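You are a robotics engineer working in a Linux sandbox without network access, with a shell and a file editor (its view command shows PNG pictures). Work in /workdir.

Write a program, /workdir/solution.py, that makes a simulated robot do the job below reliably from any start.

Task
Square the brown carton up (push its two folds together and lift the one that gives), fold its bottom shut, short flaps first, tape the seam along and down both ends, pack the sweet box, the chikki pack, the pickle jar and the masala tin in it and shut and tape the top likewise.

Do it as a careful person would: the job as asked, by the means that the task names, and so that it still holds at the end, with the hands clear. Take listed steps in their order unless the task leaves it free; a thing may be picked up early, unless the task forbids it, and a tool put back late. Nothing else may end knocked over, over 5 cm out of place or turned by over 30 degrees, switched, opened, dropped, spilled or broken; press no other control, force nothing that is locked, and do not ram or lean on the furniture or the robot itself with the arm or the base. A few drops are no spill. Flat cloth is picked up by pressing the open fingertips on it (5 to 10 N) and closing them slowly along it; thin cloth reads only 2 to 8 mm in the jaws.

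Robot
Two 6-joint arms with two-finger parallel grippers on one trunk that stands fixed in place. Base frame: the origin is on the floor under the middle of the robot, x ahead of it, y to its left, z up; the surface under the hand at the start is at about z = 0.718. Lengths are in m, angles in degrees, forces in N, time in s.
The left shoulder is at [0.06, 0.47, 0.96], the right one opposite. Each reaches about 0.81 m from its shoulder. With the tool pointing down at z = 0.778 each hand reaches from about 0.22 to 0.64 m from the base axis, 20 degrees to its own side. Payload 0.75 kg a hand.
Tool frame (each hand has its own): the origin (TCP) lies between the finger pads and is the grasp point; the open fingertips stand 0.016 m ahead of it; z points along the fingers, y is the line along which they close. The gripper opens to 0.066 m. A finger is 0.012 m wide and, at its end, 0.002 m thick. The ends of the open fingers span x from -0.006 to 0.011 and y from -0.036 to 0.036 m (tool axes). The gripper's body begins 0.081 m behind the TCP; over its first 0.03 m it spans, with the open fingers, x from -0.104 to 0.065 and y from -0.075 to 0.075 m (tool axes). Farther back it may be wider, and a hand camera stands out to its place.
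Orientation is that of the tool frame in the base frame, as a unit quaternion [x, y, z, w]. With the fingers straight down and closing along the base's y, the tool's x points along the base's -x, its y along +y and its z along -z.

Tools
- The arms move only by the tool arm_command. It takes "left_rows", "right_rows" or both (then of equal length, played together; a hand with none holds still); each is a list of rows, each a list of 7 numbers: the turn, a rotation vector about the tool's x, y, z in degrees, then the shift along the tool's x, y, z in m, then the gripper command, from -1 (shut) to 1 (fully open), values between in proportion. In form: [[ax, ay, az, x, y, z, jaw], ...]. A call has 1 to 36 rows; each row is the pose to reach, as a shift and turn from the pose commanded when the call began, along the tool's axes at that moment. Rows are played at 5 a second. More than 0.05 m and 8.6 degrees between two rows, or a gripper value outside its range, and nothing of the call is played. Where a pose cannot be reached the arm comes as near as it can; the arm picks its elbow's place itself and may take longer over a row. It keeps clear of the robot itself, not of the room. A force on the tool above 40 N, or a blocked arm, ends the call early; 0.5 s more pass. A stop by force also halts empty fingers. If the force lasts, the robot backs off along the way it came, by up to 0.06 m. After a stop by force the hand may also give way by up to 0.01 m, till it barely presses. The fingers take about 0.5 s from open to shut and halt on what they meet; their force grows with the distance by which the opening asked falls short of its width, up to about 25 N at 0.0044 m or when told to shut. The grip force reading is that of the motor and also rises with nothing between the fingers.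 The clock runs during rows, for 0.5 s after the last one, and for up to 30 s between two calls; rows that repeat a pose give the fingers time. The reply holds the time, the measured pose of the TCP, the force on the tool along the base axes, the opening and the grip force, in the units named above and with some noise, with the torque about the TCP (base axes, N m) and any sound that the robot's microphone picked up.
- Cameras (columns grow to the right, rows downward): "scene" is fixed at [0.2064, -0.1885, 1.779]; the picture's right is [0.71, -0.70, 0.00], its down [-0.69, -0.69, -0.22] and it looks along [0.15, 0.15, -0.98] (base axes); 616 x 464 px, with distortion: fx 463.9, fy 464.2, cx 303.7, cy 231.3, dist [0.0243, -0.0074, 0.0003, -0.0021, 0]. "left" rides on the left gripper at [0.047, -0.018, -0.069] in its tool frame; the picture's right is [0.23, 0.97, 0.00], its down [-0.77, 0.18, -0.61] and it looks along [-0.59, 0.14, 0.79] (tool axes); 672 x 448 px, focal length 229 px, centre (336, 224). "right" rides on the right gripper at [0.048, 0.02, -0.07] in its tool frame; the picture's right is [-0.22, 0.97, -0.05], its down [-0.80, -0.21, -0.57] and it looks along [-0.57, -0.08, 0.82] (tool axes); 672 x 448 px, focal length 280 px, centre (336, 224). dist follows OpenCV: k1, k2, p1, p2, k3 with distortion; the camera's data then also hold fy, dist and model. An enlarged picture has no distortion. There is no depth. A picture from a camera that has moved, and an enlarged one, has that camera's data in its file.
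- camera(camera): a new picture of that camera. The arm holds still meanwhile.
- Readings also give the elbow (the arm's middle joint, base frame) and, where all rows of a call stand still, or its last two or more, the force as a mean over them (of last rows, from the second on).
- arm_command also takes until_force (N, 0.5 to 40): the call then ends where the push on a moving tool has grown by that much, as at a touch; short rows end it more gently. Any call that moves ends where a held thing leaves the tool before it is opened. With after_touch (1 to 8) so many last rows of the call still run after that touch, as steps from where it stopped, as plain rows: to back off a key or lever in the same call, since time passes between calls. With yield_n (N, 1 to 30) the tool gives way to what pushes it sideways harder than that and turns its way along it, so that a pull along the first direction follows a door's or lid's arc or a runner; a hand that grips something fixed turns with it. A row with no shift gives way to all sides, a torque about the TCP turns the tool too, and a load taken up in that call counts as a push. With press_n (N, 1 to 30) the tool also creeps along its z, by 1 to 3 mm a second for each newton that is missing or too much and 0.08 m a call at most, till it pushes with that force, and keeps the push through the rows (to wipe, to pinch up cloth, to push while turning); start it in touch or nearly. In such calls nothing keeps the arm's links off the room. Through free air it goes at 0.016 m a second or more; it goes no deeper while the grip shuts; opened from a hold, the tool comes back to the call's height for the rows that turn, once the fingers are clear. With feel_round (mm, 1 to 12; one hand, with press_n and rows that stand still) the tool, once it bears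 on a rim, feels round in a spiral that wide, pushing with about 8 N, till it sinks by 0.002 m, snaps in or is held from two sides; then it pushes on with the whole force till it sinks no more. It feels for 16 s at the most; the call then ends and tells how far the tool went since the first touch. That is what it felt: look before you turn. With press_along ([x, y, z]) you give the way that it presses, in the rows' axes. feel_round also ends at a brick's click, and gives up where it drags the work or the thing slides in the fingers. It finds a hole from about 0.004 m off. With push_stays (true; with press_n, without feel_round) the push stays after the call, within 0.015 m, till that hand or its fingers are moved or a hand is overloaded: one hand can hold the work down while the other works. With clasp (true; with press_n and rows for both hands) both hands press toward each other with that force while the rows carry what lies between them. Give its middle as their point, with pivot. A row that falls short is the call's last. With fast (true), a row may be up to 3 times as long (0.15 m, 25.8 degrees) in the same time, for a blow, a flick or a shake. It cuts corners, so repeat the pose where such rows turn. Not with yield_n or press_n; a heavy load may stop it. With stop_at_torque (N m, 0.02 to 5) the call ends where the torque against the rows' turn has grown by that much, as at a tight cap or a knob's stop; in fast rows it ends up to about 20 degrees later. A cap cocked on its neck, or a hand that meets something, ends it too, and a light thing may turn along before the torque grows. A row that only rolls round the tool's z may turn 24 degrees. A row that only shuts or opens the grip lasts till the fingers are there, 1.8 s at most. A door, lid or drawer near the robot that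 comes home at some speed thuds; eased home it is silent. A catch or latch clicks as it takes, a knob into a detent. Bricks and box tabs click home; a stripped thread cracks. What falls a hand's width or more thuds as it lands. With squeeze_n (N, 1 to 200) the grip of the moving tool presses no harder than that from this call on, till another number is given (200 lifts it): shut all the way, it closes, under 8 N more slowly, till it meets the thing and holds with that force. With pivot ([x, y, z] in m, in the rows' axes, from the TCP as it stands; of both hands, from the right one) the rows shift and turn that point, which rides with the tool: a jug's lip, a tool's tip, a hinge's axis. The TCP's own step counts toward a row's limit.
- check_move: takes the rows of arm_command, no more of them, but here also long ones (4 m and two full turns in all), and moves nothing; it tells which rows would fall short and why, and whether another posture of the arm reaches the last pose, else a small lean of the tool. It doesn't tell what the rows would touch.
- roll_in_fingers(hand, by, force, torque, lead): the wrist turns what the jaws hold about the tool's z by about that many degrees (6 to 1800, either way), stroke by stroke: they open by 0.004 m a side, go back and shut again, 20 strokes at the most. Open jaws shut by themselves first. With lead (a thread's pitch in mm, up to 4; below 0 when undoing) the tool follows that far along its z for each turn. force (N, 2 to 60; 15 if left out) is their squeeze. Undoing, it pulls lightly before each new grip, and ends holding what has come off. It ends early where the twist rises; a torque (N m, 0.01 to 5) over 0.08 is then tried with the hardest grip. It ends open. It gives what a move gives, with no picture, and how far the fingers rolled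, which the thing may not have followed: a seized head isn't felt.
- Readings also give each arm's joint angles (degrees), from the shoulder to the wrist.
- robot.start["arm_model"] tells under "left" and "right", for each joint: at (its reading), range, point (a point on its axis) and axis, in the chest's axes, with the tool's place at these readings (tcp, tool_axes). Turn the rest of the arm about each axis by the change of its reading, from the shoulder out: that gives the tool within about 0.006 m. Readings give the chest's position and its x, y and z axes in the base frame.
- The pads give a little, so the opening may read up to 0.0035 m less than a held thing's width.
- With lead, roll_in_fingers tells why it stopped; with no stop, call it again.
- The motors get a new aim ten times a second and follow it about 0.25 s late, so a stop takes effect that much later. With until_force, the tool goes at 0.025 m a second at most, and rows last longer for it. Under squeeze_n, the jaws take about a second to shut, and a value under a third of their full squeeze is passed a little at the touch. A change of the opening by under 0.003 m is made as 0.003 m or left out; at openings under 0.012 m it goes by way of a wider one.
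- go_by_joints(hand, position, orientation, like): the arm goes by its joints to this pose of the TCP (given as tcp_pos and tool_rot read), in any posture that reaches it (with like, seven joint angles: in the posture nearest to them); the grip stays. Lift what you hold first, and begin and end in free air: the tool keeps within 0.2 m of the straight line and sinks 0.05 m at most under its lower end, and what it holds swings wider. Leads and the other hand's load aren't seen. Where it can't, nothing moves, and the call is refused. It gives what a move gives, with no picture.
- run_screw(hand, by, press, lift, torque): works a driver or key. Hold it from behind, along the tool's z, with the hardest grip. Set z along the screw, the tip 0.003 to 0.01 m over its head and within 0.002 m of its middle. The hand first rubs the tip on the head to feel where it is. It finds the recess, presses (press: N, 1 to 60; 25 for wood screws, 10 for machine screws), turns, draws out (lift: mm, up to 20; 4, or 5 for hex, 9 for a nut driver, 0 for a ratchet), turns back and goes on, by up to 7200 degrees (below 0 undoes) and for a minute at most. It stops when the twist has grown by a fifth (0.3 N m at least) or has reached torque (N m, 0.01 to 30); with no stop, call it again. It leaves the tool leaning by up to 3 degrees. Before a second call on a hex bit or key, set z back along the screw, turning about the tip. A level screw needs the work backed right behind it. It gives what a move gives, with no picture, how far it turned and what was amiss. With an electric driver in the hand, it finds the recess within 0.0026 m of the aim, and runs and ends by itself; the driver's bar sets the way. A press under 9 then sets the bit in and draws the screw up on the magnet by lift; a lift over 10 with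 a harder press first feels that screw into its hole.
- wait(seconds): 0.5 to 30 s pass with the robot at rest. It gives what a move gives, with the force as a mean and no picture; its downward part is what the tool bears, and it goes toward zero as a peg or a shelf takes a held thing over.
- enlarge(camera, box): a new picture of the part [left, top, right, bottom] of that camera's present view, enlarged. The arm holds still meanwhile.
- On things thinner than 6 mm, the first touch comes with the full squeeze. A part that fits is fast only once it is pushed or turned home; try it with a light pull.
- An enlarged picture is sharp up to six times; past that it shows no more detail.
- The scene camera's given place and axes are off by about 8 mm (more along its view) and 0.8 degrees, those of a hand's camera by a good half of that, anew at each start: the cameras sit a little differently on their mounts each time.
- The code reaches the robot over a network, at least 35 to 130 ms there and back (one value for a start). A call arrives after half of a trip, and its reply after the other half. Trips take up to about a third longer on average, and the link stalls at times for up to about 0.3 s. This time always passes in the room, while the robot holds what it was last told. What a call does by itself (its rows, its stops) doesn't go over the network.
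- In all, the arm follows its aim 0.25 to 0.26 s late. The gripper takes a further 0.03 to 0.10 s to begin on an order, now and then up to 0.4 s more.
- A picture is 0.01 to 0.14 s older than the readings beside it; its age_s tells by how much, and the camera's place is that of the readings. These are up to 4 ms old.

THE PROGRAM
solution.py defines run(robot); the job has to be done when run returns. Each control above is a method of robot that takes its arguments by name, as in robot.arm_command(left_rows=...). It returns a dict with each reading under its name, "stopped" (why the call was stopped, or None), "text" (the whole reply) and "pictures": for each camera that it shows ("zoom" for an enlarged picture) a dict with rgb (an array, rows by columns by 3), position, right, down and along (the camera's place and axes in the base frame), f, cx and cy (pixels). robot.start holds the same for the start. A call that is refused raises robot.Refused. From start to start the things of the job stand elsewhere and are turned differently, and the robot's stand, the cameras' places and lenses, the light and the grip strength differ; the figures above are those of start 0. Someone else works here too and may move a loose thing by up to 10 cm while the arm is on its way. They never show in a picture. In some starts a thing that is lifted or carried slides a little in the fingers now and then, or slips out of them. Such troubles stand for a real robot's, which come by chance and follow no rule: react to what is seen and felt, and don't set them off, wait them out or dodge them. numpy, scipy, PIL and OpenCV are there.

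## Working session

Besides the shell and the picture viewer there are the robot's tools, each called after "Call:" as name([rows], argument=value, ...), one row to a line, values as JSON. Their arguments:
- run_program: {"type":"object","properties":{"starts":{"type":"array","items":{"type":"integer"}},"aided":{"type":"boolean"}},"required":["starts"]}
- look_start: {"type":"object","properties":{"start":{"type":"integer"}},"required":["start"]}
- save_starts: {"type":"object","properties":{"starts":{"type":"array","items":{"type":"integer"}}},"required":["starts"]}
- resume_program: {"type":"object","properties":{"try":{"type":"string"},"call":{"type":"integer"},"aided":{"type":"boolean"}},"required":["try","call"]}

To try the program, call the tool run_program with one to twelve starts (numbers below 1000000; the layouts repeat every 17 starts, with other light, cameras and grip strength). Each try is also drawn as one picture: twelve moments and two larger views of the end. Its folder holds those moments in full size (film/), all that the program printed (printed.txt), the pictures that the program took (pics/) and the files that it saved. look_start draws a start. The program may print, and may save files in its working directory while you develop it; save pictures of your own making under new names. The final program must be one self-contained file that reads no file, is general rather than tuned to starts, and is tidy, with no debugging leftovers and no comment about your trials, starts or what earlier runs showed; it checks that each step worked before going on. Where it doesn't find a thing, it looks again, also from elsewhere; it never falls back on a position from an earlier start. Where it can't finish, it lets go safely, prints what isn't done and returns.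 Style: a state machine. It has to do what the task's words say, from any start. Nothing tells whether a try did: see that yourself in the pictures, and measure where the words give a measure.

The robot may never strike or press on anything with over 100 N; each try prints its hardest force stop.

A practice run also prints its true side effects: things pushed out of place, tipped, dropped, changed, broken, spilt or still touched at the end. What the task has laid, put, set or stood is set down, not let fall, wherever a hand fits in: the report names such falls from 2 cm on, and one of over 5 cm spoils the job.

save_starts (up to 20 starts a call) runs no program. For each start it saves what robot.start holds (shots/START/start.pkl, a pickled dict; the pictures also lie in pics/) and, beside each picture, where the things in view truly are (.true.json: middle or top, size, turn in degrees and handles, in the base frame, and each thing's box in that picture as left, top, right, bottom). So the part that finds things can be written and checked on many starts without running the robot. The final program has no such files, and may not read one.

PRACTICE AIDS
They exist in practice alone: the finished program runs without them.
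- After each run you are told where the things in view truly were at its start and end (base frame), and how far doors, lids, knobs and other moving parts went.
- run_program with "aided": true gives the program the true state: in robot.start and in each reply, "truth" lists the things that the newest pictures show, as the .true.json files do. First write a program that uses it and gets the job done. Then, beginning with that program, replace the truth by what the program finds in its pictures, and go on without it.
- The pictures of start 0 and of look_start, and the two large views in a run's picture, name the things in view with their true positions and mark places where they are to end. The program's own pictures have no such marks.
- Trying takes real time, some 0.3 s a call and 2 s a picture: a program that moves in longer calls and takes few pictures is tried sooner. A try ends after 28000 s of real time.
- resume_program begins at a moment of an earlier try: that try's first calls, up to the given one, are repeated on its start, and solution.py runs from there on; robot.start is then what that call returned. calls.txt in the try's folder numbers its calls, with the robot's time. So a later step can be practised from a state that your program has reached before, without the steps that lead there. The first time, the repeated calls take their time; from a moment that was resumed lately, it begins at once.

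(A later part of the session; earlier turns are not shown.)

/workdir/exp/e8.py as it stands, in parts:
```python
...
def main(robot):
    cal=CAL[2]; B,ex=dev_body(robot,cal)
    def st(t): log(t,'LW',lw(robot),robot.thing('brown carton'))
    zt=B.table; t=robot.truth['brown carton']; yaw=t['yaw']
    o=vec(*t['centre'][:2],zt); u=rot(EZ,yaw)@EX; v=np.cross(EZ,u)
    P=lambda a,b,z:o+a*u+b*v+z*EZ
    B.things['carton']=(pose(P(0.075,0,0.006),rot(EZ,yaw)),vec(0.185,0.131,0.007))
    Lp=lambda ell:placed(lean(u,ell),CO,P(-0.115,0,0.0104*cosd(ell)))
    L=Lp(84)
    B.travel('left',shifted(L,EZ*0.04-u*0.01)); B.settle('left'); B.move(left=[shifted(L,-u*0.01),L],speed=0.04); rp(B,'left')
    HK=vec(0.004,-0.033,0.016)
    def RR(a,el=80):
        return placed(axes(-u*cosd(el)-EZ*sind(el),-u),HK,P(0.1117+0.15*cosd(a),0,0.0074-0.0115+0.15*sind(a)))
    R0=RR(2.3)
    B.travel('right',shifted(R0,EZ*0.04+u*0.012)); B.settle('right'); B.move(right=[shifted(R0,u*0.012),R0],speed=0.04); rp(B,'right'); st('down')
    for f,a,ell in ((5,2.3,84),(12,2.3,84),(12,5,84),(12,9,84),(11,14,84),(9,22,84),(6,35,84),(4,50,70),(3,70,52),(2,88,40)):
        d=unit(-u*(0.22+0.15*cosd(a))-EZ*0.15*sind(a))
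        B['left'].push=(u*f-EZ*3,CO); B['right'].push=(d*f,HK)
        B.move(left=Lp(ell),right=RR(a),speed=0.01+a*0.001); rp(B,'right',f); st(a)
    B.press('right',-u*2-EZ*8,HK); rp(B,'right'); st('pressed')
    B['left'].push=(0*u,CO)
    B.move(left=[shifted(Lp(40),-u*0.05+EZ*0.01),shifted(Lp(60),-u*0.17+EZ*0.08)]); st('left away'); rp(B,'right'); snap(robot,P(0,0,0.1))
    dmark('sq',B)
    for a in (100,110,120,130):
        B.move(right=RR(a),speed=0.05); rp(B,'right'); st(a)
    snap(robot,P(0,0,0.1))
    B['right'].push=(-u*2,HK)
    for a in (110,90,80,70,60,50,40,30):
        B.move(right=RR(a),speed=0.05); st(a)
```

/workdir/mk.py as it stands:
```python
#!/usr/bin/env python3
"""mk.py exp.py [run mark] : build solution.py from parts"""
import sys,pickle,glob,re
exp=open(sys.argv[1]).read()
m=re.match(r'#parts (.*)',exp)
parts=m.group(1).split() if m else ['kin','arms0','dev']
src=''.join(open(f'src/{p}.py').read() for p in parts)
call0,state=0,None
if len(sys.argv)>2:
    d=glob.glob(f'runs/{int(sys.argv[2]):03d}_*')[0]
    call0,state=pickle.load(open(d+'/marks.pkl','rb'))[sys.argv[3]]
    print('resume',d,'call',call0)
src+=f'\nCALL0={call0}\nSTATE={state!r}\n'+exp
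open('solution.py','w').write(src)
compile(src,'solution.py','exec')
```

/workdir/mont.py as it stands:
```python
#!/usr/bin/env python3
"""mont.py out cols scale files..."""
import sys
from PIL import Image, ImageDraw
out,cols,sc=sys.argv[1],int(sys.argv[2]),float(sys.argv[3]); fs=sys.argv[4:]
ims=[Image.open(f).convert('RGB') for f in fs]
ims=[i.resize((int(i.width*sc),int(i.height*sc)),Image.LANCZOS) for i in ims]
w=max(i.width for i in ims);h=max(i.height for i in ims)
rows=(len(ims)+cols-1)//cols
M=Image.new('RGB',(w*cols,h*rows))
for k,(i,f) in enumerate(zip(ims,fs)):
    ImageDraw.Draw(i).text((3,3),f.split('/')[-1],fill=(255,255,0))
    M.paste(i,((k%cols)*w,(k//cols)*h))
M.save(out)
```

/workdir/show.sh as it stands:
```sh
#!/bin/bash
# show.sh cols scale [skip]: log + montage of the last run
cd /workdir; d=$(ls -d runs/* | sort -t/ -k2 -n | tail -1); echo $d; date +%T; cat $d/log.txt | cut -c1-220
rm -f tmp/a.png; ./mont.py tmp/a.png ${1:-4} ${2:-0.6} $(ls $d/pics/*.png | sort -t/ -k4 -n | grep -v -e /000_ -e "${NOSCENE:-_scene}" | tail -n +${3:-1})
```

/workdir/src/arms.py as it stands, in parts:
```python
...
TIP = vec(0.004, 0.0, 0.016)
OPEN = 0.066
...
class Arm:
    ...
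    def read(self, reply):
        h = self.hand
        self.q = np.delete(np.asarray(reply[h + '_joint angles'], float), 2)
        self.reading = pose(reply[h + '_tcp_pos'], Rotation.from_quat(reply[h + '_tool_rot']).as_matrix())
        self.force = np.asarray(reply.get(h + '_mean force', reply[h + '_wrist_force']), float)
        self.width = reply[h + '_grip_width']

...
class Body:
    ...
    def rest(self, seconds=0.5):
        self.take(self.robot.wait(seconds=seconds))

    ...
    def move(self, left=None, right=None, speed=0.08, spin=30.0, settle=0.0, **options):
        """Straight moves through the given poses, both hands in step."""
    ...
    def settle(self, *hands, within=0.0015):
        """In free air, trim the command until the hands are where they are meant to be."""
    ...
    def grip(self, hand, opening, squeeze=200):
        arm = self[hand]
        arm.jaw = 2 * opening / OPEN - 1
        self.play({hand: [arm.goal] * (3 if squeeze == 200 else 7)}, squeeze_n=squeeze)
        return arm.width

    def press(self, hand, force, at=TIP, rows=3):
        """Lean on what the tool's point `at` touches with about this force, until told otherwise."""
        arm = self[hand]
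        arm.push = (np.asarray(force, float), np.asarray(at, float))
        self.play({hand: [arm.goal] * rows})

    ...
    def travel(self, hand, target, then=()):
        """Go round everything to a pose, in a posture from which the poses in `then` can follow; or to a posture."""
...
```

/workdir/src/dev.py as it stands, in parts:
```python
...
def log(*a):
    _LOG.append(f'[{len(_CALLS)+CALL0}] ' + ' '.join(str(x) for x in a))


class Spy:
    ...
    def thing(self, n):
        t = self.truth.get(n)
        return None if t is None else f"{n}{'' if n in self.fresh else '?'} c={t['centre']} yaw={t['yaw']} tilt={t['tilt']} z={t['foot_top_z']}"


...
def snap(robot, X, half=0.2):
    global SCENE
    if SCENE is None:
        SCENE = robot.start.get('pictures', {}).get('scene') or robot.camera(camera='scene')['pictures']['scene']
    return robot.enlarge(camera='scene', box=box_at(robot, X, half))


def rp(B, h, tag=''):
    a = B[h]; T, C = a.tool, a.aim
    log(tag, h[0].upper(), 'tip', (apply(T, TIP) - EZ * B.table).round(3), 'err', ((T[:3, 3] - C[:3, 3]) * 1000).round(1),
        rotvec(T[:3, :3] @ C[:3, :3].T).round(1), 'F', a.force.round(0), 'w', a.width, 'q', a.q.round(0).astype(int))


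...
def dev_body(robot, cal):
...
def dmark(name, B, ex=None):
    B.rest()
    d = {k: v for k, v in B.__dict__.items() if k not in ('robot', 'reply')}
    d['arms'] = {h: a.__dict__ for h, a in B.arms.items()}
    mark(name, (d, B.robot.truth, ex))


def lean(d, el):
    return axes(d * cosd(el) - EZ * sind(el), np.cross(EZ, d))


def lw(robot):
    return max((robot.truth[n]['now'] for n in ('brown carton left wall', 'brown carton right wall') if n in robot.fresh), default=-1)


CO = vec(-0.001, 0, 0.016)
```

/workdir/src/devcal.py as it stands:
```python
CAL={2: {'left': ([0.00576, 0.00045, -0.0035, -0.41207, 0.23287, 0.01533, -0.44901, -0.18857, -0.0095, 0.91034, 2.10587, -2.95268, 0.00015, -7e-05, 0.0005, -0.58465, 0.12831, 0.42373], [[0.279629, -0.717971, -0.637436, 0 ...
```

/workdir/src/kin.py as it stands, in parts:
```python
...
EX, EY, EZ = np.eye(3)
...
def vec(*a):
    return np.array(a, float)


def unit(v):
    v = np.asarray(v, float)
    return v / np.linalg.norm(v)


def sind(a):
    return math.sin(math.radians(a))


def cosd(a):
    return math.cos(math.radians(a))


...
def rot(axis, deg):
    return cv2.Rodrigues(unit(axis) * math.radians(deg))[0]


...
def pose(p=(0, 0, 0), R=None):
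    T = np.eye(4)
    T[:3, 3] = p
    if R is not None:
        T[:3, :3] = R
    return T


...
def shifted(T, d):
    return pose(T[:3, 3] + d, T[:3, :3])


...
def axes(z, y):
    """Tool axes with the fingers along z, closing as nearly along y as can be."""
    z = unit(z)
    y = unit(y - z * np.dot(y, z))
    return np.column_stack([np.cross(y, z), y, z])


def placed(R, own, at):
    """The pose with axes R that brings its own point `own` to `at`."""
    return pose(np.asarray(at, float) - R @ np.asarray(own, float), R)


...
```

```bash
cd /workdir && ./show.sh 5 0.5
```

```text
runs/016_start2
09:56:24
[42]  L tip [ 0.423  0.112 -0.   ] err [-1.5 -0.4 -0.7] [ 0.2  0.  -0.2] F [-11.  12.   5.] w 0.0655 q [ 44  48  82   4  45 -43]
[44]  R tip [ 0.447 -0.236  0.007] err [-1.9 -0.7 -0.4] [-0.1  0.1  0.1] F [-12.  -6.   4.] w 0.0659 q [26 40 98 17 40 12]
[44] down LW 2.0 brown carton? c=[0.433, -0.007, 0.713] yaw=-86.0 tilt=0 z=[0.711, 0.715]
[45] 5 R tip [ 0.446 -0.232  0.008] err [-2.4  3.   0.8] [ 0.2  0.5 -0.2] F [-12. -12.   4.] w 0.0659 q [26 40 97 18 41 12]
[45] 2.3 LW 2.0 brown carton? c=[0.433, -0.007, 0.713] yaw=-86.0 tilt=0 z=[0.711, 0.715]
[46] 12 R tip [ 0.447 -0.232  0.009] err [-2.  3.  1.] [ 0.8  0.8 -1.1] F [ -8. -19.   3.] w 0.0661 q [26 40 97 18 41 12]
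[46] 2.3 LW 2.0 brown carton? c=[0.433, -0.007, 0.713] yaw=-86.0 tilt=0 z=[0.711, 0.715]
[47] 12 R tip [ 0.448 -0.232  0.014] err [-1.   2.6 -0.4] [ 1.   0.9 -1.5] F [  5. -14.  -9.] w 0.0661 q [26 39 97 18 42 12]
[47] 5 LW 2.0 brown carton? c=[0.433, -0.007, 0.713] yaw=-86.0 tilt=0 z=[0.711, 0.715]
[48] 12 R tip [ 0.448 -0.232  0.024] err [-0.3  1.8 -0.7] [ 1.   0.9 -1.8] F [  2. -16. -10.] w 0.0661 q [26 38 97 18 43 13]
[48] 9 LW 2.0 brown carton? c=[0.433, -0.007, 0.713] yaw=-86.0 tilt=0 z=[0.711, 0.715]
[49] 11 R tip [ 0.45  -0.231  0.036] err [ 1.2 -0.3 -1.6] [ 1.1  0.5 -2.1] F [  5. -15.  -8.] w 0.0661 q [26 36 97 18 44 14]
[49] 14 LW 2.0 brown carton? c=[0.433, -0.007, 0.713] yaw=-86.0 tilt=0 z=[0.711, 0.715]
[50] 9 R tip [ 0.449 -0.23   0.055] err [ 0.6 -5.1 -3.2] [ 0.7  0.8 -1.8] F [ -0. -18.  -7.] w 0.0661 q [26 34 97 16 47 16]
[50] 22 LW 2.0 brown carton? c=[0.433, -0.007, 0.713] yaw=-86.0 tilt=0 z=[0.711, 0.715]
[51] 6 R tip [ 0.451 -0.223  0.083] err [  4.2 -14.6  -4.5] [-0.4  0.7 -1.6] F [ -2. -20.  -5.] w 0.0661 q [27 32 94 14 52 19]
[51] 35 LW 2.0 brown carton? c=[0.433, -0.007, 0.713] yaw=-86.0 tilt=0 z=[0.711, 0.715]
[52] 4 R tip [ 0.456 -0.208  0.116] err [ 10.5 -25.5  -0.6] [-1.7 -0.1 -1.5] F [ -1. -24.  -1.] w 0.0661 q [29 30 90 11 57 23]
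[52] 50 LW 2.0 brown carton? c=[0.433, -0.007, 0.713] yaw=-86.0 tilt=0 z=[0.711, 0.715]
[53] TEXT stops so far: 1, the hardest at 40 N
[53] TEXT stopped in row 4 (right hand): the force on the tool passed its limit at 40 N (the readings are from after the stop); the commanded pose is now the measured one
[53] Traceback (most recent call last):
  File "solution.py", line 704, in run
    main(spy)
    ~~~~^^^^^
  File "solution.py", line 799, in main
    B.move(left=Lp(ell),right=RR(a),speed=0.01+a*0.001); rp(B,'right',f); st(a)
    ~~~~~~^^^^^^^^^^^^^^^^^^^^^^^^^^^^^^^^^^^^^^^^^^^^^
  File "solution.py", line 521, in move
    self.play(paths, **options)
    ~~~~~~~~~^^^^^^^^^^^^^^^^^^
  File "solution.py", line 505, in play
    raise Trouble('a move was stopped: ' + str(self.reply['stopped']))
<run_path>.Trouble: a move was stopped: stopped in row 4 (right hand): the force on the tool passed its limit at 40 N (the readings are from after the stop); the commanded pose is now the measured one
ls: cannot access 'runs/016_start2/pics/*.png': No such file or directory
Traceback (most recent call last):
  File "/workdir/./mont.py", line 8, in <module>
    w=max(i.width for i in ims);h=max(i.height for i in ims)
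ValueError: max() iterable argument is empty
```

```bash
cd /workdir && cat > show.sh <<'E'
#!/bin/bash
# show.sh cols scale [skip]: log + montage of the last run
cd /workdir; d=$(ls -d runs/* | sort -t/ -k2 -n | tail -1); echo $d; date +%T; cat $d/log.txt | grep -v -e '^  ' | cut -c1-200
rm -f tmp/a.png; f=$(ls $d/pics/*.png 2>/dev/null | sort -t/ -k4 -n | grep -v -e /000_ -e "${NOSCENE:-_scene}" | tail -n +${3:-1}); [ -n "$f" ] && ./mont.py tmp/a.png ${1:-4} ${2:-0.6} $f
true
E
python3 - <<'E'
s=open('exp/e8.py').read()
s=s.replace("""    def RR(a,el=80):
        return placed(axes(-u*cosd(el)-EZ*sind(el),-u),HK,P(0.1117+0.15*cosd(a),0,0.0074-0.0115+0.15*sind(a)))""",
"""    HK=vec(0.004,-0.0337,0.008)
    def RR(a):
        el=np.interp(a,(20,70),(62,80))
        return placed(axes(-u*cosd(el)-EZ*sind(el),-u),HK,P(0.1137+0.15*cosd(a),0,0.0037+0.15*sind(a)))""")
s=s.replace("((5,2.3,84),(12,2.3,84),(12,5,84),(12,9,84),(11,14,84),(9,22,84),(6,35,84)","((5,2.3,84),(16,2.3,84),(16,5,84),(15,9,84),(13,14,84),(10,22,84),(7,35,84)")
s=s.replace("rp(B,'right',f); st(a)\n","rp(B,'right',f); st(a)\n        if a==14 and lw(robot)<5: return\n")
open('exp/e8.py','w').write(s)
E
./mk.py exp/e8.py 9 flat
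```

```text
resume runs/009_start2 call 39
```

Call:
resume_program(try="009_start2", call=39, aided=true)

```text
start 2: the program ran to its end; ended at 89 s after 10 calls; force stops 0; side effects: carton is still touched; carton right is still touched; carton back is still touched; carton left is still touched; picture: runs/017_start2/film.png
truly, at the start (base frame, m): brown carton middle [0.467, -0.07, 0.713], turned -84.0 degrees; sweet box middle [0.398, 0.142, 0.728], turned 170.0 degrees; brown carton inside top [0.418, -0.075, 0.79], turned -84.0 degrees; chikki pack middle [0.403, 0.253, 0.725], turned 167.0 degrees; pickle jar middle [0.271, 0.347, 0.74], turned 69.0 degrees; masala tin middle [0.287, 0.13, 0.734], turned -77.0 degrees; brown carton front bottom flap middle [0.374, -0.079, 0.713], turned to 0.0 degrees (shut 90.0, open 0.0); brown carton left bottom flap middle [0.374, -0.044, 0.719], turned to 0.0 degrees (shut 90.0, open 0.0); brown carton back bottom flap middle [0.388, -0.229, 0.722], turned to 0.0 degrees (shut 90.0, open 0.0); brown carton left wall middle [0.464, -0.035, 0.719], turned to 2.0 degrees (shut 90.0, open 0.0); brown carton back wall middle [0.482, -0.22, 0.722], turned to 178.0 degrees (shut 90.0, open 0.0); brown carton left top flap middle [0.553, -0.027, 0.719], turned to 0.0 degrees (shut 90.0, open 0.0); brown carton front top flap middle [0.561, -0.061, 0.713], turned to 0.0 degrees (shut 90.0, open 0.0); brown carton back top flap middle [0.575, -0.21, 0.722], turned to 0.0 degrees (shut 90.0, open 0.0); red tape gun middle [0.501, -0.437, 0.74], turned 9.0 degrees
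truly, at the end (base frame, m): sweet box middle [0.442, 0.485, 0.728], turned 90.0 degrees; brown carton inside top [0.378, -0.008, 0.812], turned -85.0 degrees; chikki pack middle [0.55, 0.484, 0.725], turned 90.0 degrees; pickle jar middle [0.271, 0.347, 0.74], turned 69.0 degrees; masala tin middle [0.317, 0.482, 0.734], turned -47.0 degrees; brown carton back wall middle [0.44, -0.164, 0.774], turned to 178.0 degrees (shut 90.0, open 0.0); brown carton left wall middle [0.425, 0.016, 0.735], turned to 2.0 degrees (shut 90.0, open 0.0); brown carton back top flap middle [0.533, -0.157, 0.773], turned to 0.0 degrees (shut 90.0, open 0.0); brown carton back bottom flap middle [0.346, -0.172, 0.776], turned to 0.0 degrees (shut 90.0, open 0.0); brown carton left bottom flap middle [0.335, 0.009, 0.736], turned to 0.0 degrees (shut 90.0, open 0.0); brown carton left top flap middle [0.515, 0.023, 0.734], turned to 0.0 degrees (shut 90.0, open 0.0); brown carton front bottom flap middle [0.334, -0.027, 0.737], turned to 0.0 degrees (shut 90.0, open 0.0); brown carton front top flap middle [0.521, -0.012, 0.735], turned to 0.3 degrees (shut 90.0, open 0.0); red tape gun middle [0.501, -0.437, 0.74], turned 9.0 degrees; leaflet middle [0.827, -0.089, 0.844], turned -88.0 degrees
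truly, parts that move: brown carton front bottom flap turns from 90 (shut) to 0 (open) degrees: 0 at the start, 0 to 0 on the way, 0 at the end; brown carton left bottom flap turns from 90 (shut) to 0 (open) degrees: 0 at the start, 0 to 0 on the way, 0 at the end; brown carton back bottom flap turns from 90 (shut) to 0 (open) degrees: 0 at the start, 0 to 0 on the way, 0 at the end; brown carton left wall turns from 90 (shut) to 0 (open) degrees: 2 at the start, 2 to 2 on the way, 2 at the end; brown carton back wall turns from 90 (shut) to 0 (open) degrees: 178 at the start, 178 to 178 on the way, 178 at the end; brown carton left top flap turns from 90 (shut) to 0 (open) degrees: 0 at the start, 0 to 0 on the way, 0 at the end; brown carton front top flap turns from 90 (shut) to 0 (open) degrees: 0 at the start, 0 to 0.3 on the way, 0.3 at the end; brown carton back top flap turns from 90 (shut) to 0 (open) degrees: 0 at the start, 0 to 0 on the way, 0 at the end
```

```bash
cd /workdir && ./show.sh 5 0.5
```

```text
runs/017_start2
09:57:24
[42]  L tip [ 0.423  0.112 -0.001] err [-1.4 -0.4 -1.1] [ 0.2  0.  -0.3] F [-11.  12.   5.] w 0.0655 q [ 44  48  82   4  45 -43]
[44]  R tip [ 0.448 -0.237  0.019] err [-1.1 -0.4  0.1] [-0.2 -0.   0. ] F [-10.  -4.   7.] w 0.0659 q [ 18  39 103  47  41 -21]
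[44] down LW 2.0 brown carton? c=[0.433, -0.007, 0.713] yaw=-86.0 tilt=0 z=[0.711, 0.715]
[45] 5 R tip [ 0.448 -0.234  0.019] err [-0.8  2.   0. ] [ 0.1  0.1 -0.5] F [-12. -10.   6.] w 0.0659 q [ 18  39 103  48  41 -20]
[45] 2.3 LW 2.0 brown carton? c=[0.433, -0.007, 0.713] yaw=-86.0 tilt=0 z=[0.711, 0.715]
[46] 16 R tip [ 0.45  -0.234  0.02 ] err [1.3 1.8 1.3] [ 0.8  0.4 -1.8] F [ -8. -23.   5.] w 0.0661 q [ 17  39 103  49  41 -20]
[46] 2.3 LW 2.0 brown carton? c=[0.433, -0.007, 0.713] yaw=-86.0 tilt=0 z=[0.711, 0.715]
[47] 16 R tip [ 0.451 -0.234  0.027] err [2.  1.4 1.6] [ 1.3  0.5 -1.7] F [  8. -19. -11.] w 0.0661 q [ 17  38 103  49  42 -20]
[47] 5 LW 2.0 brown carton? c=[0.433, -0.007, 0.713] yaw=-86.0 tilt=0 z=[0.711, 0.715]
[48] 15 R tip [ 0.452 -0.231  0.039] err [2.8 3.1 2.4] [ 1.6  0.5 -1.9] F [ 14. -15.  -9.] w 0.0661 q [ 17  36 103  48  43 -19]
[48] 9 LW 2.0 brown carton? c=[0.433, -0.007, 0.713] yaw=-86.0 tilt=0 z=[0.711, 0.715]
[49] 13 R tip [ 0.441 -0.214  0.052] err [-7.1 17.7  3.1] [ 2.2  1.4 -0.6] F [  5.  -1. -10.] w 0.0659 q [ 20  35 103  48  44 -16]
[49] 14 LW 2.0 brown carton? c=[0.433, -0.007, 0.713] yaw=-86.0 tilt=0 z=[0.711, 0.715]
```

```bash
cd /workdir && cat > exp/e8.py <<'E'
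#parts kin vis arms dev devcal
def main(robot):
    cal=CAL[2]; B,ex=dev_body(robot,cal)
    def st(t): log(t,'LW',lw(robot),robot.thing('brown carton'))
    zt=B.table; yaw=-86.5
    o=vec(0.433,0.001,zt); u=rot(EZ,yaw)@EX; v=np.cross(EZ,u)
    P=lambda a,b,z:o+a*u+b*v+z*EZ
    HK=vec(0.004,-0.0337,0.004)
    def RR(a,el=78):
        return placed(axes(-u*cosd(el)-EZ*sind(el),-u),HK,P(0.1137+0.15*cosd(a),0,0.0037+0.15*sind(a)))
    B.move(right=[shifted(B['right'].aim,u*0.03-EZ*0.02),shifted(B['right'].aim,u*0.04+EZ*0.04)]); st('free')
    B.move(right=[shifted(RR(37),u*0.02+EZ*0.04),shifted(RR(37),u*0.01),RR(37)]); st('on')
    for f,a in ((3,50),(3,70),(2,88)):
        d=unit(-u*(0.22+0.15*cosd(a))-EZ*0.15*sind(a))
        B['right'].push=(d*f,HK)
        B.move(right=RR(a),speed=0.06); rp(B,'right',f); st(a)
    B.press('right',-u*2-EZ*8,HK); rp(B,'right'); st('pressed')
    B['left'].push=(0*u,CO); L=B['left'].aim
    B.move(left=[shifted(L,-u*0.05+EZ*0.01),placed(lean(u,60),TIP,P(-0.28,0,0.1))]); st('left away'); rp(B,'right'); snap(robot,P(0,0,0.1))
    dmark('sq',B)
    for a in (100,110,120,130):
        B.move(right=RR(a),speed=0.05); rp(B,'right'); st(a)
    snap(robot,P(0,0,0.1))
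    B['right'].push=(-u*2-EZ*4,HK)
    for a in (110,90,80,70,60,50):
        B.move(right=RR(a),speed=0.05); st(a)
        if a==80:
            B['right'].push=(0*u,HK); B.move(right=shifted(RR(70),EZ*0.03),speed=0.03); st('let go'); B.rest(20); st('rest'); break
E
./mk.py exp/e8.py 14 sq2
```

```text
resume runs/014_start2 call 70
```

Call:
resume_program(try="014_start2", call=70, aided=true)

```text
start 2: the program ran to its end; ended at 186 s after 20 calls; force stops 0; side effects: none; picture: runs/018_start2/film.png
truly, at the start (base frame, m): brown carton middle [0.467, -0.07, 0.713], turned -84.0 degrees; sweet box middle [0.398, 0.142, 0.728], turned 170.0 degrees; brown carton inside top [0.418, -0.075, 0.79], turned -84.0 degrees; chikki pack middle [0.403, 0.253, 0.725], turned 167.0 degrees; pickle jar middle [0.271, 0.347, 0.74], turned 69.0 degrees; masala tin middle [0.287, 0.13, 0.734], turned -77.0 degrees; brown carton front bottom flap middle [0.374, -0.079, 0.713], turned to 0.0 degrees (shut 90.0, open 0.0); brown carton left bottom flap middle [0.374, -0.044, 0.719], turned to 0.0 degrees (shut 90.0, open 0.0); brown carton back bottom flap middle [0.388, -0.229, 0.722], turned to 0.0 degrees (shut 90.0, open 0.0); brown carton left wall middle [0.464, -0.035, 0.719], turned to 2.0 degrees (shut 90.0, open 0.0); brown carton back wall middle [0.482, -0.22, 0.722], turned to 178.0 degrees (shut 90.0, open 0.0); brown carton left top flap middle [0.553, -0.027, 0.719], turned to 0.0 degrees (shut 90.0, open 0.0); brown carton front top flap middle [0.561, -0.061, 0.713], turned to 0.0 degrees (shut 90.0, open 0.0); brown carton back top flap middle [0.575, -0.21, 0.722], turned to 0.0 degrees (shut 90.0, open 0.0); red tape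 gun middle [0.501, -0.437, 0.74], turned 9.0 degrees
truly, at the end (base frame, m): brown carton middle [0.433, -0.001, 0.713], turned -86.0 degrees; sweet box middle [0.442, 0.485, 0.728], turned 90.0 degrees; brown carton inside top [0.383, -0.005, 0.79], turned -86.0 degrees; chikki pack middle [0.55, 0.484, 0.725], turned 90.0 degrees; pickle jar middle [0.271, 0.347, 0.74], turned 69.0 degrees; masala tin middle [0.317, 0.482, 0.734], turned -47.0 degrees; brown carton right wall middle [0.442, -0.125, 0.789], turned to 80.3 degrees (shut 90.0, open 0.0); brown carton back wall middle [0.435, -0.026, 0.865], turned to 99.7 degrees (shut 90.0, open 0.0); brown carton right top flap middle [0.532, -0.119, 0.788], turned to -0.0 degrees (shut 90.0, open 0.0); brown carton right bottom flap middle [0.352, -0.132, 0.788], turned to -0.0 degrees (shut 90.0, open 0.0); brown carton back top flap middle [0.528, -0.02, 0.865], turned to 0.0 degrees (shut 90.0, open 0.0); brown carton back bottom flap middle [0.341, -0.033, 0.865], turned to 0.0 degrees (shut 90.0, open 0.0); brown carton left wall middle [0.426, 0.098, 0.789], turned to 80.3 degrees (shut 90.0, open 0.0); brown carton left top flap middle [0.516, 0.104, 0.789], turned to 0.0 degrees (shut 90.0, open 0.0); brown carton left bottom flap middle [0.336, 0.091, 0.789], turned to 0.0 degrees (shut 90.0, open 0.0); brown carton front top flap middle [0.527, 0.006, 0.713], turned to 0.1 degrees (shut 90.0, open 0.0)
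truly, parts that move: brown carton front bottom flap turns from 90 (shut) to 0 (open) degrees: 0 at the start, 0 to 0.2 on the way, 0.2 at the end; brown carton left bottom flap turns from 90 (shut) to 0 (open) degrees: 0 at the start, 0 to 0 on the way, 0 at the end; brown carton back bottom flap turns from 90 (shut) to 0 (open) degrees: 0 at the start, 0 to 0 on the way, 0 at the end; brown carton left wall turns from 90 (shut) to 0 (open) degrees: 2 at the start, 2 to 135 on the way, 80.3 at the end; brown carton back wall turns from 90 (shut) to 0 (open) degrees: 178 at the start, 45 to 178 on the way, 99.7 at the end; brown carton left top flap turns from 90 (shut) to 0 (open) degrees: 0 at the start, 0 to 0 on the way, 0 at the end; brown carton front top flap turns from 90 (shut) to 0 (open) degrees: 0 at the start, 0 to 0.1 on the way, 0.1 at the end; brown carton back top flap turns from 90 (shut) to 0 (open) degrees: 0 at the start, 0 to 0 on the way, 0 at the end
```

```bash
cd /workdir && ./show.sh 5 0.5
```

```text
runs/018_start2
09:58:34
[71] free LW 37.1 brown carton c=[0.433, 0.001, 0.716] yaw=-87.0 tilt=1 z=[0.711, 0.72]
[72] on LW 37.2 brown carton c=[0.434, 0.001, 0.716] yaw=-87.0 tilt=1 z=[0.711, 0.72]
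[73] 3 R tip [ 0.445 -0.174  0.116] err [ 1.  -0.9  1.7] [ 0.4 -0.  -0.4] F [-1. -6. -4.] w 0.0659 q [32 30 90 16 55 23]
[73] 50 LW 51.3 brown carton c=[0.434, 0.002, 0.716] yaw=-87.0 tilt=1 z=[0.711, 0.72]
[74] 3 R tip [ 0.441 -0.128  0.143] err [ 0.3 -0.2  2.9] [ 0.6  0.2 -0.5] F [-11. -12.   3.] w 0.0659 q [36 32 81 14 61 29]
[74] 70 LW 72.3 brown carton c=[0.434, 0.001, 0.716] yaw=-87.0 tilt=2 z=[0.711, 0.721]
[75] 2 R tip [ 0.439 -0.082  0.152] err [0.8 0.6 2.9] [ 0.5 -0.  -0.4] F [-12. -14.   3.] w 0.0659 q [41 37 71 13 66 35]
[75] 88 LW 91.6 brown carton c=[0.434, 0.001, 0.717] yaw=-87.0 tilt=2 z=[0.711, 0.722]
[76]  R tip [ 0.439 -0.079  0.152] err [1.  3.3 2.7] [ 0.5  0.1 -0.4] F [-4. -7. 16.] w 0.0659 q [41 37 70 13 66 35]
[76] pressed LW 92.7 brown carton c=[0.434, 0.001, 0.717] yaw=-87.0 tilt=2 z=[0.711, 0.722]
[77] left away LW 90.7 brown carton c=[0.434, 0.002, 0.713] yaw=-87.0 tilt=0 z=[0.711, 0.715]
[77]  R tip [ 0.439 -0.078  0.149] err [0.7 4.1 0.5] [ 0.5  0.1 -0.4] F [-2. -4. 16.] w 0.0659 q [41 37 70 13 66 35]
[80] MARK sq
[81]  R tip [ 0.437 -0.047  0.145] err [ 0.4  4.1 -1.4] [ 0.8  0.2 -0.1] F [-7. -9. 11.] w 0.0659 q [44 42 62 13 68 38]
[81] 100 LW 103.8 brown carton c=[0.434, 0.002, 0.713] yaw=-87.0 tilt=0 z=[0.711, 0.715]
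[82]  R tip [ 0.431 -0.021  0.132] err [-3.8  5.2 -8.2] [0.5 0.8 0.1] F [-12. -11.   6.] w 0.0659 q [46 47 56 13 70 41]
[82] 110 LW 118.5 brown carton c=[0.431, -0.004, 0.713] yaw=-86.0 tilt=0 z=[0.711, 0.715]
[83]  R tip [ 0.426 -0.003  0.109] err [ -6.8  -1.  -19.7] [-0.7  1.5  0.3] F [-15. -16.   2.] w 0.0659 q [48 52 50 12 72 43]
[83] 120 LW 133.7 brown carton c=[0.429, -0.015, 0.713] yaw=-86.0 tilt=0 z=[0.711, 0.715]
[84]  R tip [0.431 0.015 0.107] err [-0.5 -4.1 -7.3] [-0.7  0.6 -0.2] F [-15. -22.  13.] w 0.0659 q [49 57 41 11 75 45]
[84] 130 LW 135.0 brown carton c=[0.434, 0.001, 0.713] yaw=-86.0 tilt=0 z=[0.711, 0.715]
[86] 110 LW 118.7 brown carton c=[0.431, -0.001, 0.713] yaw=-87.0 tilt=0 z=[0.711, 0.715]
[87] 90 LW 99.2 brown carton c=[0.431, -0.001, 0.713] yaw=-87.0 tilt=0 z=[0.711, 0.715]
[88] 80 LW 89.4 brown carton c=[0.431, -0.001, 0.713] yaw=-87.0 tilt=0 z=[0.711, 0.715]
[89] let go LW 80.3 brown carton c=[0.433, -0.001, 0.713] yaw=-86.0 tilt=0 z=[0.711, 0.715]
[90] rest LW 80.3 brown carton c=[0.433, -0.001, 0.713] yaw=-86.0 tilt=0 z=[0.711, 0.715]
```

```bash
cd /workdir
ls runs/004*/pics runs/005*/pics | head -80; cat exp/e2.py
```

```text
runs/004_start2/pics:
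000_left.json
000_left.png
000_right.json
000_right.png
000_scene.json
000_scene.png
003_scene.json
003_scene.png
004_zoom.json
004_zoom.png
005_zoom.json
005_zoom.png
011_right.json
011_right.png
017_right.json
017_right.png
023_right.json
023_right.png
029_right.json
029_right.png
035_right.json
035_right.png
041_right.json
041_right.png
047_right.json
047_right.png
053_right.json
053_right.png

runs/005_start2/pics:
000_left.json
000_left.png
000_right.json
000_right.png
000_scene.json
000_scene.png
005_zoom.json
005_zoom.png
007_zoom.json
007_zoom.png
011_zoom.json
011_zoom.png
013_zoom.json
013_zoom.png
014_left.json
014_left.png
018_right.json
018_right.png
022_right.json
022_right.png
025_right.json
025_right.png
026_scene.json
026_scene.png
def box_at(robot,X,half):
    p=robot.start['pictures']['scene']; d=np.asarray(X)-p['position']; z=d@p['along']
    u=p['cx']+p['f']*(d@p['right'])/z; v=p['cy']+p['f']*(d@p['down'])/z; h=half*p['f']/z; w=h*616/464
    u=min(max(u,w),616-w); v=min(max(v,h),464-h)
    return [int(u-w),int(v-h),int(u+w),int(v+h)]
def main(robot):
    A=Arms(robot)
    down=axes(-EZ,EY)
    A.goto('right',pose((0.45,-0.45,0.9),down))
    c=robot.start['pictures']['scene']['position']
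    for y in (EX,EZ):
        T=pose((c[0],c[1]-0.03,1.0),axes(vec(0.3,-1,0),y))
        A.goto('left',T)
        for j in (1,-1):
            A.move(jaw={'left':j},hold=5); rep(A,'left')
            robot.enlarge(camera='scene',box=box_at(robot,apply(T,(0,0,-0.09)),0.125))
    robot.camera(camera='left')
    A.goto('left',pose((0.35,0.35,1.0),down))
    g=robot.truth['red tape gun']; hd=np.array(g['handles'][0]); ex=rot(EZ,g['yaw']+6)@EX
    T=pose(hd+ex*0.04-EZ*0.003,axes(-EZ,np.cross(EZ,ex)))
    A.move(right=[shifted(T,EZ*0.08),T],speed=0.08,hold=3); rep(A,'right')
    robot.camera(camera='right')
    A.move(jaw={'right':-1},hold=5); rep(A,'right'); log(robot.thing('red tape gun'))
    A.move(right=shifted(T,EZ*0.1),speed=0.05,hold=3); rep(A,'right'); log(robot.thing('red tape gun'))
    robot.camera(camera='right')
    A.take(robot.wait(seconds=5)); rep(A,'right'); log(robot.thing('red tape gun'), A.last['right_ft_torque'])
    robot.camera(camera='right')
    robot.camera(camera='scene')
```

```bash
cd /workdir && ./mont.py tmp/a.png 3 0.9 runs/004_start2/pics/005_zoom.png runs/004_start2/pics/0[1-5]*_right.png
```

```text
(no output)
```

View /workdir/tmp/a.png

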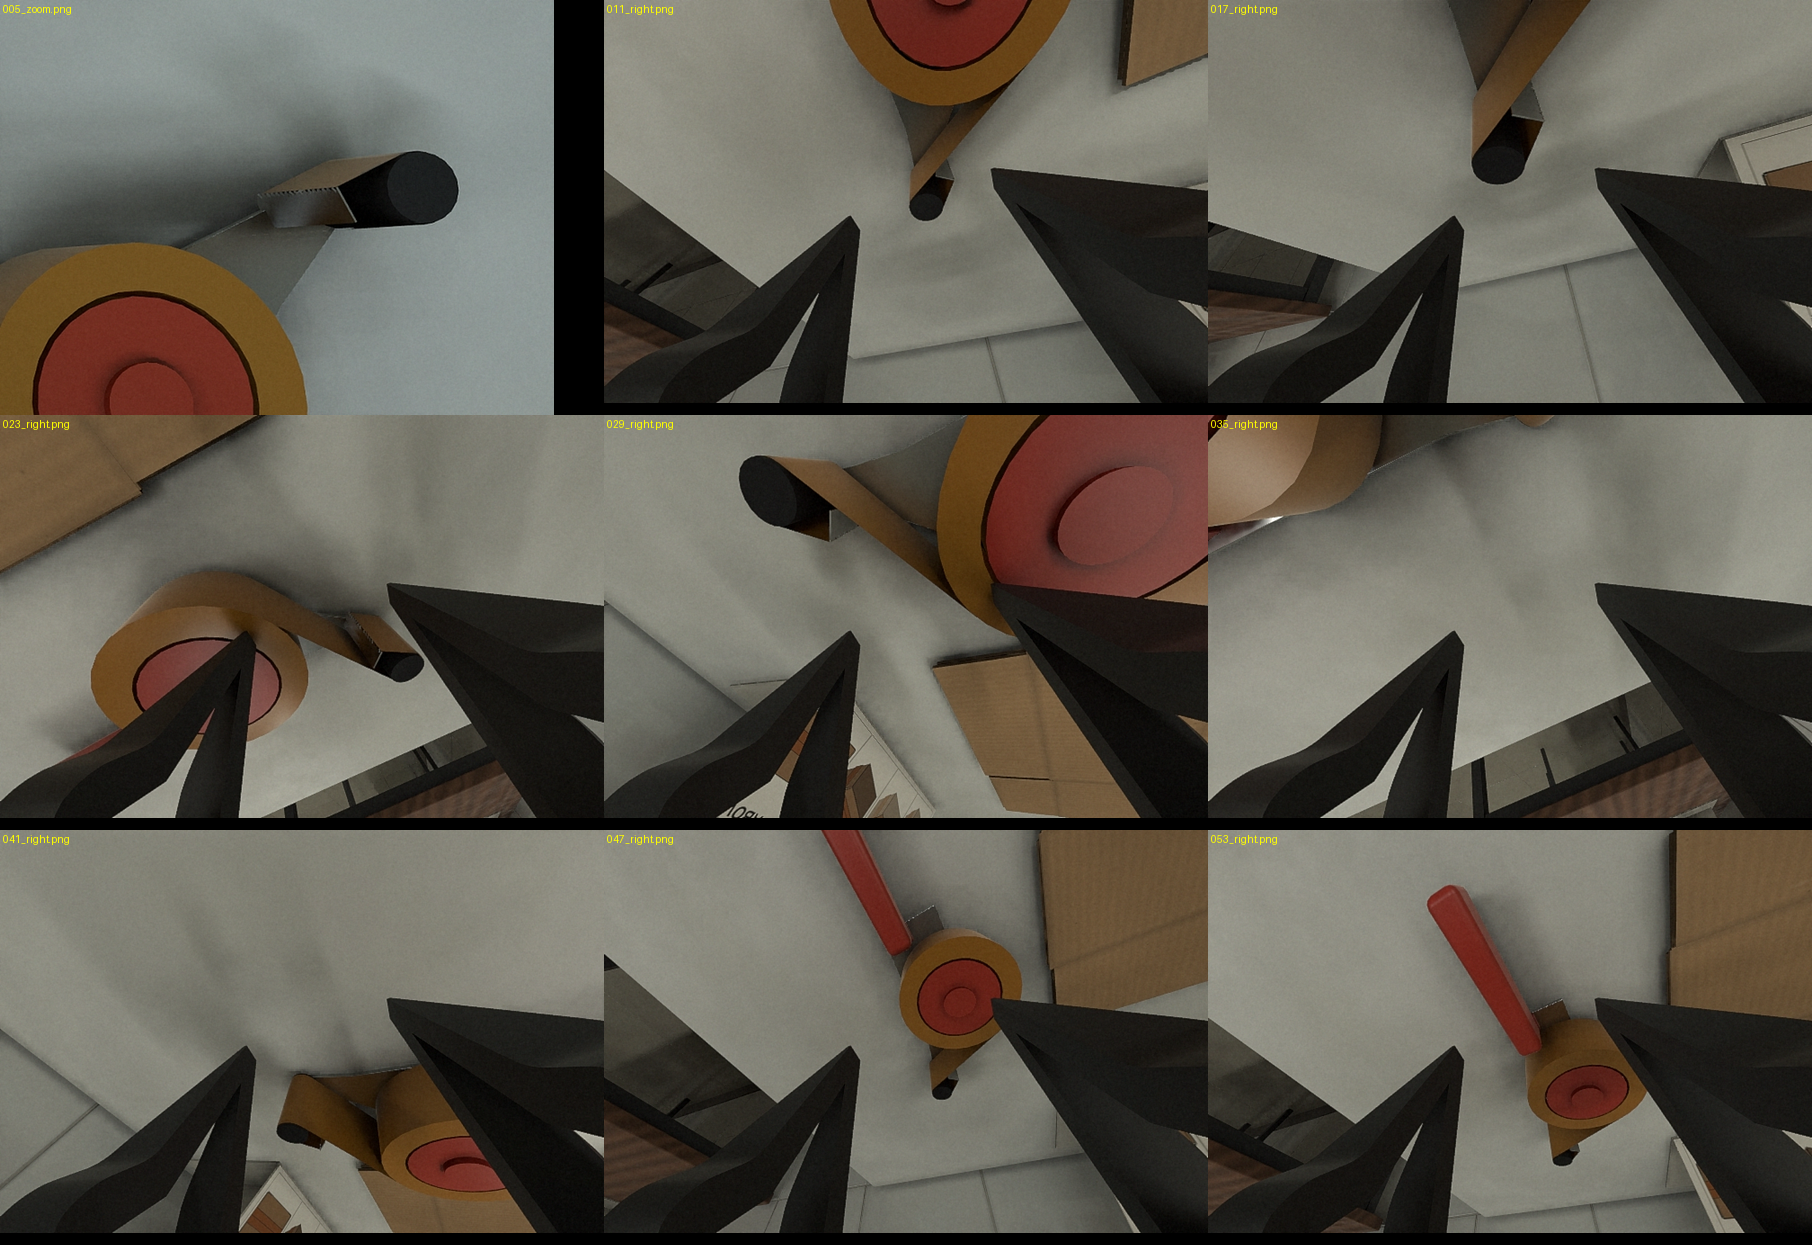

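```bash
cd /workdir && cat > exp/e9.py <<'E'
#parts kin vis arms dev devcal
def main(robot):
    cal=CAL[2]; B,ex=dev_body(robot,cal)
    def st(t): log(t,'LW',lw(robot),robot.thing('brown carton'))
    zt=B.table; yaw=-86.5
    o=vec(0.433,0.001,zt); u=rot(EZ,yaw)@EX; v=np.cross(EZ,u)
    P=lambda a,b,z:o+a*u+b*v+z*EZ
    HK=vec(0.004,-0.0337,0.004)
    def RR(a,el=78):
        return placed(axes(-u*cosd(el)-EZ*sind(el),-u),HK,P(0.1137+0.15*cosd(a),0,0.0037+0.15*sind(a)))
    B['right'].push=(-u*2-EZ*5,HK)
    B.move(right=[RR(a) for a in (100,110,120,130)],speed=0.05); st('over')
    B.press('right',-EZ*15,HK); st('hard')
    B['right'].push=(-u*2-EZ*4,HK)
    B.move(right=[RR(a) for a in (120,110,100,90,80)],speed=0.05)
    B['right'].push=(0*u,HK); B.move(right=shifted(RR(70),EZ*0.04),speed=0.03); st('let go')
    B.things['carton']=(pose(P(0.01,0,0.08),rot(EZ,yaw)),vec(0.13,0.131,0.08))
    B.move(right=shifted(RR(70),EZ*0.06+u*0.15))
    dmark('tube',B)
    box=B.things.pop('red tape gun')
    for el,gx in ((70,-0.069),(50,-0.069)):
        g=robot.truth['red tape gun']; R=rot(EZ,g['yaw']); G=pose(vec(*g['centre'][:2],zt)-R@vec(-0.0365,-0.0087,0),R)
        T=G@placed(lean(EX,el),(0.004,0,0.006),(gx,-0.024,0.018))
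        B.travel('right',shifted(T,EZ*0.07-R@EX*0.005)); B.settle('right'); log(robot.thing('red tape gun'))
        B.move(right=[shifted(T,-R@EX*0.005),T],speed=0.05); rp(B,'right'); B.grip('right',0); rp(B,'right'); log(robot.thing('red tape gun'))
        robot.camera(camera='right')
        B.move(right=shifted(T,EZ*0.04),speed=0.03); rp(B,'right'); log(robot.thing('red tape gun')); B.rest(10); rp(B,'right'); log(robot.thing('red tape gun'),B.reply['right_grasp_force'])
        robot.camera(camera='right')
        B.move(right=shifted(T,EZ*0.003),speed=0.03); B.grip('right',OPEN); B.move(right=shifted(T,EZ*0.07-R@EX*0.01)); log(robot.thing('red tape gun'))
E
./mk.py exp/e9.py 18 sq
```

```text
resume runs/018_start2 call 80
```

Call:
resume_program(try="018_start2", call=80, aided=true)

```text
start 2: the program ran to its end; ended at 215 s after 26 calls; force stops 0; side effects: none; picture: runs/019_start2/film.png
truly, at the start (base frame, m): brown carton middle [0.467, -0.07, 0.713], turned -84.0 degrees; sweet box middle [0.398, 0.142, 0.728], turned 170.0 degrees; brown carton inside top [0.418, -0.075, 0.79], turned -84.0 degrees; chikki pack middle [0.403, 0.253, 0.725], turned 167.0 degrees; pickle jar middle [0.271, 0.347, 0.74], turned 69.0 degrees; masala tin middle [0.287, 0.13, 0.734], turned -77.0 degrees; brown carton front bottom flap middle [0.374, -0.079, 0.713], turned to 0.0 degrees (shut 90.0, open 0.0); brown carton left bottom flap middle [0.374, -0.044, 0.719], turned to 0.0 degrees (shut 90.0, open 0.0); brown carton back bottom flap middle [0.388, -0.229, 0.722], turned to 0.0 degrees (shut 90.0, open 0.0); brown carton left wall middle [0.464, -0.035, 0.719], turned to 2.0 degrees (shut 90.0, open 0.0); brown carton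 back wall middle [0.482, -0.22, 0.722], turned to 178.0 degrees (shut 90.0, open 0.0); brown carton left top flap middle [0.553, -0.027, 0.719], turned to 0.0 degrees (shut 90.0, open 0.0); brown carton front top flap middle [0.561, -0.061, 0.713], turned to 0.0 degrees (shut 90.0, open 0.0); brown carton back top flap middle [0.575, -0.21, 0.722], turned to 0.0 degrees (shut 90.0, open 0.0); red tape gun middle [0.501, -0.437, 0.74], turned 9.0 degrees
truly, at the end (base frame, m): brown carton middle [0.434, 0.001, 0.713], turned -86.0 degrees; sweet box middle [0.442, 0.485, 0.728], turned 90.0 degrees; chikki pack middle [0.55, 0.484, 0.725], turned 90.0 degrees; pickle jar middle [0.271, 0.347, 0.74], turned 69.0 degrees; masala tin middle [0.317, 0.482, 0.734], turned -47.0 degrees; red tape gun middle [0.505, -0.429, 0.74], turned 10.0 degrees; brown carton left wall middle [0.426, 0.102, 0.789], turned to 82.1 degrees (shut 90.0, open 0.0); brown carton left top flap middle [0.516, 0.109, 0.789], turned to 0.0 degrees (shut 90.0, open 0.0); brown carton left bottom flap middle [0.336, 0.096, 0.789], turned to 0.0 degrees (shut 90.0, open 0.0); brown carton back wall middle [0.435, -0.019, 0.865], turned to 97.9 degrees (shut 90.0, open 0.0); brown carton back top flap middle [0.529, -0.012, 0.865], turned to 0.0 degrees (shut 90.0, open 0.0); brown carton front top flap middle [0.527, 0.008, 0.713], turned to 0.1 degrees (shut 90.0, open 0.0); brown carton back bottom flap middle [0.341, -0.026, 0.865], turned to 0.0 degrees (shut 90.0, open 0.0); brown carton front bottom flap middle [0.34, -0.006, 0.713], turned to 0.2 degrees (shut 90.0, open 0.0); brown carton right wall middle [0.443, -0.121, 0.789], turned to 82.1 degrees (shut 90.0, open 0.0); brown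 carton right bottom flap middle [0.353, -0.127, 0.789], turned to -0.0 degrees (shut 90.0, open 0.0)
truly, parts that move: brown carton front bottom flap turns from 90 (shut) to 0 (open) degrees: 0 at the start, 0 to 0.2 on the way, 0.2 at the end; brown carton left bottom flap turns from 90 (shut) to 0 (open) degrees: 0 at the start, 0 to 0 on the way, 0 at the end; brown carton back bottom flap turns from 90 (shut) to 0 (open) degrees: 0 at the start, 0 to 0 on the way, 0 at the end; brown carton left wall turns from 90 (shut) to 0 (open) degrees: 2 at the start, 2 to 135 on the way, 82.1 at the end; brown carton back wall turns from 90 (shut) to 0 (open) degrees: 178 at the start, 45 to 178 on the way, 97.9 at the end; brown carton left top flap turns from 90 (shut) to 0 (open) degrees: 0 at the start, 0 to 0 on the way, 0 at the end; brown carton front top flap turns from 90 (shut) to 0 (open) degrees: 0 at the start, 0 to 0.1 on the way, 0.1 at the end; brown carton back top flap turns from 90 (shut) to 0 (open) degrees: 0 at the start, 0 to 0 on the way, 0 at the end
```

```bash
cd /workdir && ./show.sh 4 0.6
```

```text
runs/019_start2
10:01:22
[81] over LW 135.0 brown carton c=[0.433, 0.005, 0.713] yaw=-87.0 tilt=0 z=[0.711, 0.715]
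[82] hard LW 135.0 brown carton c=[0.434, 0.005, 0.713] yaw=-87.0 tilt=0 z=[0.711, 0.715]
[84] let go LW 82.1 brown carton c=[0.434, 0.001, 0.713] yaw=-86.0 tilt=0 z=[0.711, 0.715]
[86] MARK tube
[87] red tape gun c=[0.501, -0.437, 0.74] yaw=9.0 tilt=0 z=[0.711, 0.769]
[88]  R tip [ 0.472 -0.457  0.009] err [-2.6  0.   0. ] [-0.1  0.3 -0.2] F [-9. -0.  6.] w 0.0659 q [  0  30 122  22  10 -27]
[89]  R tip [ 0.474 -0.456  0.008] err [-0.8  0.8 -0.5] [ 0.2  0.2 -0.2] F [-5. -0.  5.] w 0.0219 q [  0  30 121  24  10 -29]
[89] red tape gun c=[0.501, -0.434, 0.74] yaw=9.0 tilt=0 z=[0.711, 0.769]
[91]  R tip [ 0.47  -0.456  0.041] err [-4.5  0.2 -7.3] [-0.1  1.2  0.3] F [ 11.   1. -15.] w 0.0219 q [  0  24 122  15  16 -20]
[91] red tape gun c=[0.499, -0.434, 0.767] yaw=10.0 tilt=11 z=[0.71, 0.825]
[92]  R tip [ 0.47  -0.457  0.042] err [-4.4  0.  -6.3] [-0.1  1.2  0.3] F [  9.   0. -14.] w 0.0219 q [  0  24 122  15  16 -20]
[92] red tape gun c=[0.5, -0.434, 0.768] yaw=10.0 tilt=11 z=[0.71, 0.825] 24.7
[96] red tape gun c=[0.502, -0.434, 0.74] yaw=10.0 tilt=0 z=[0.711, 0.769]
[97] red tape gun c=[0.502, -0.434, 0.74] yaw=10.0 tilt=0 z=[0.711, 0.769]
[98]  R tip [ 0.477 -0.454  0.011] err [-2.4 -0.9  0.3] [ 0.1  0.  -0.4] F [-11.  -1.  10.] w 0.0659 q [ -3  32 133 -16 -26   8]
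[99]  R tip [ 0.477 -0.454  0.009] err [-2.3 -0.3 -0.9] [-0.   0.2 -0.4] F [-10.  -2.   9.] w 0.0219 q [ -2  33 133 -15 -26   8]
[99] red tape gun c=[0.505, -0.432, 0.741] yaw=9.0 tilt=1 z=[0.709, 0.773]
[101]  R tip [ 0.475 -0.454  0.042] err [-3.6 -0.3 -8.1] [-0.4  1.1  0.1] F [  9.  -1. -16.] w 0.0219 q [ -2  25 134 -21 -19  13]
[101] red tape gun c=[0.503, -0.431, 0.772] yaw=10.0 tilt=0 z=[0.743, 0.802]
[102]  R tip [ 0.474 -0.454  0.042] err [-4.3 -0.5 -8.2] [-0.5  1.3  0.1] F [  9.  -1. -17.] w 0.0219 q [ -2  25 134 -22 -19  13]
[102] red tape gun c=[0.503, -0.431, 0.772] yaw=10.0 tilt=0 z=[0.743, 0.802] 24.7
[106] red tape gun c=[0.505, -0.429, 0.74] yaw=10.0 tilt=0 z=[0.711, 0.769]
```

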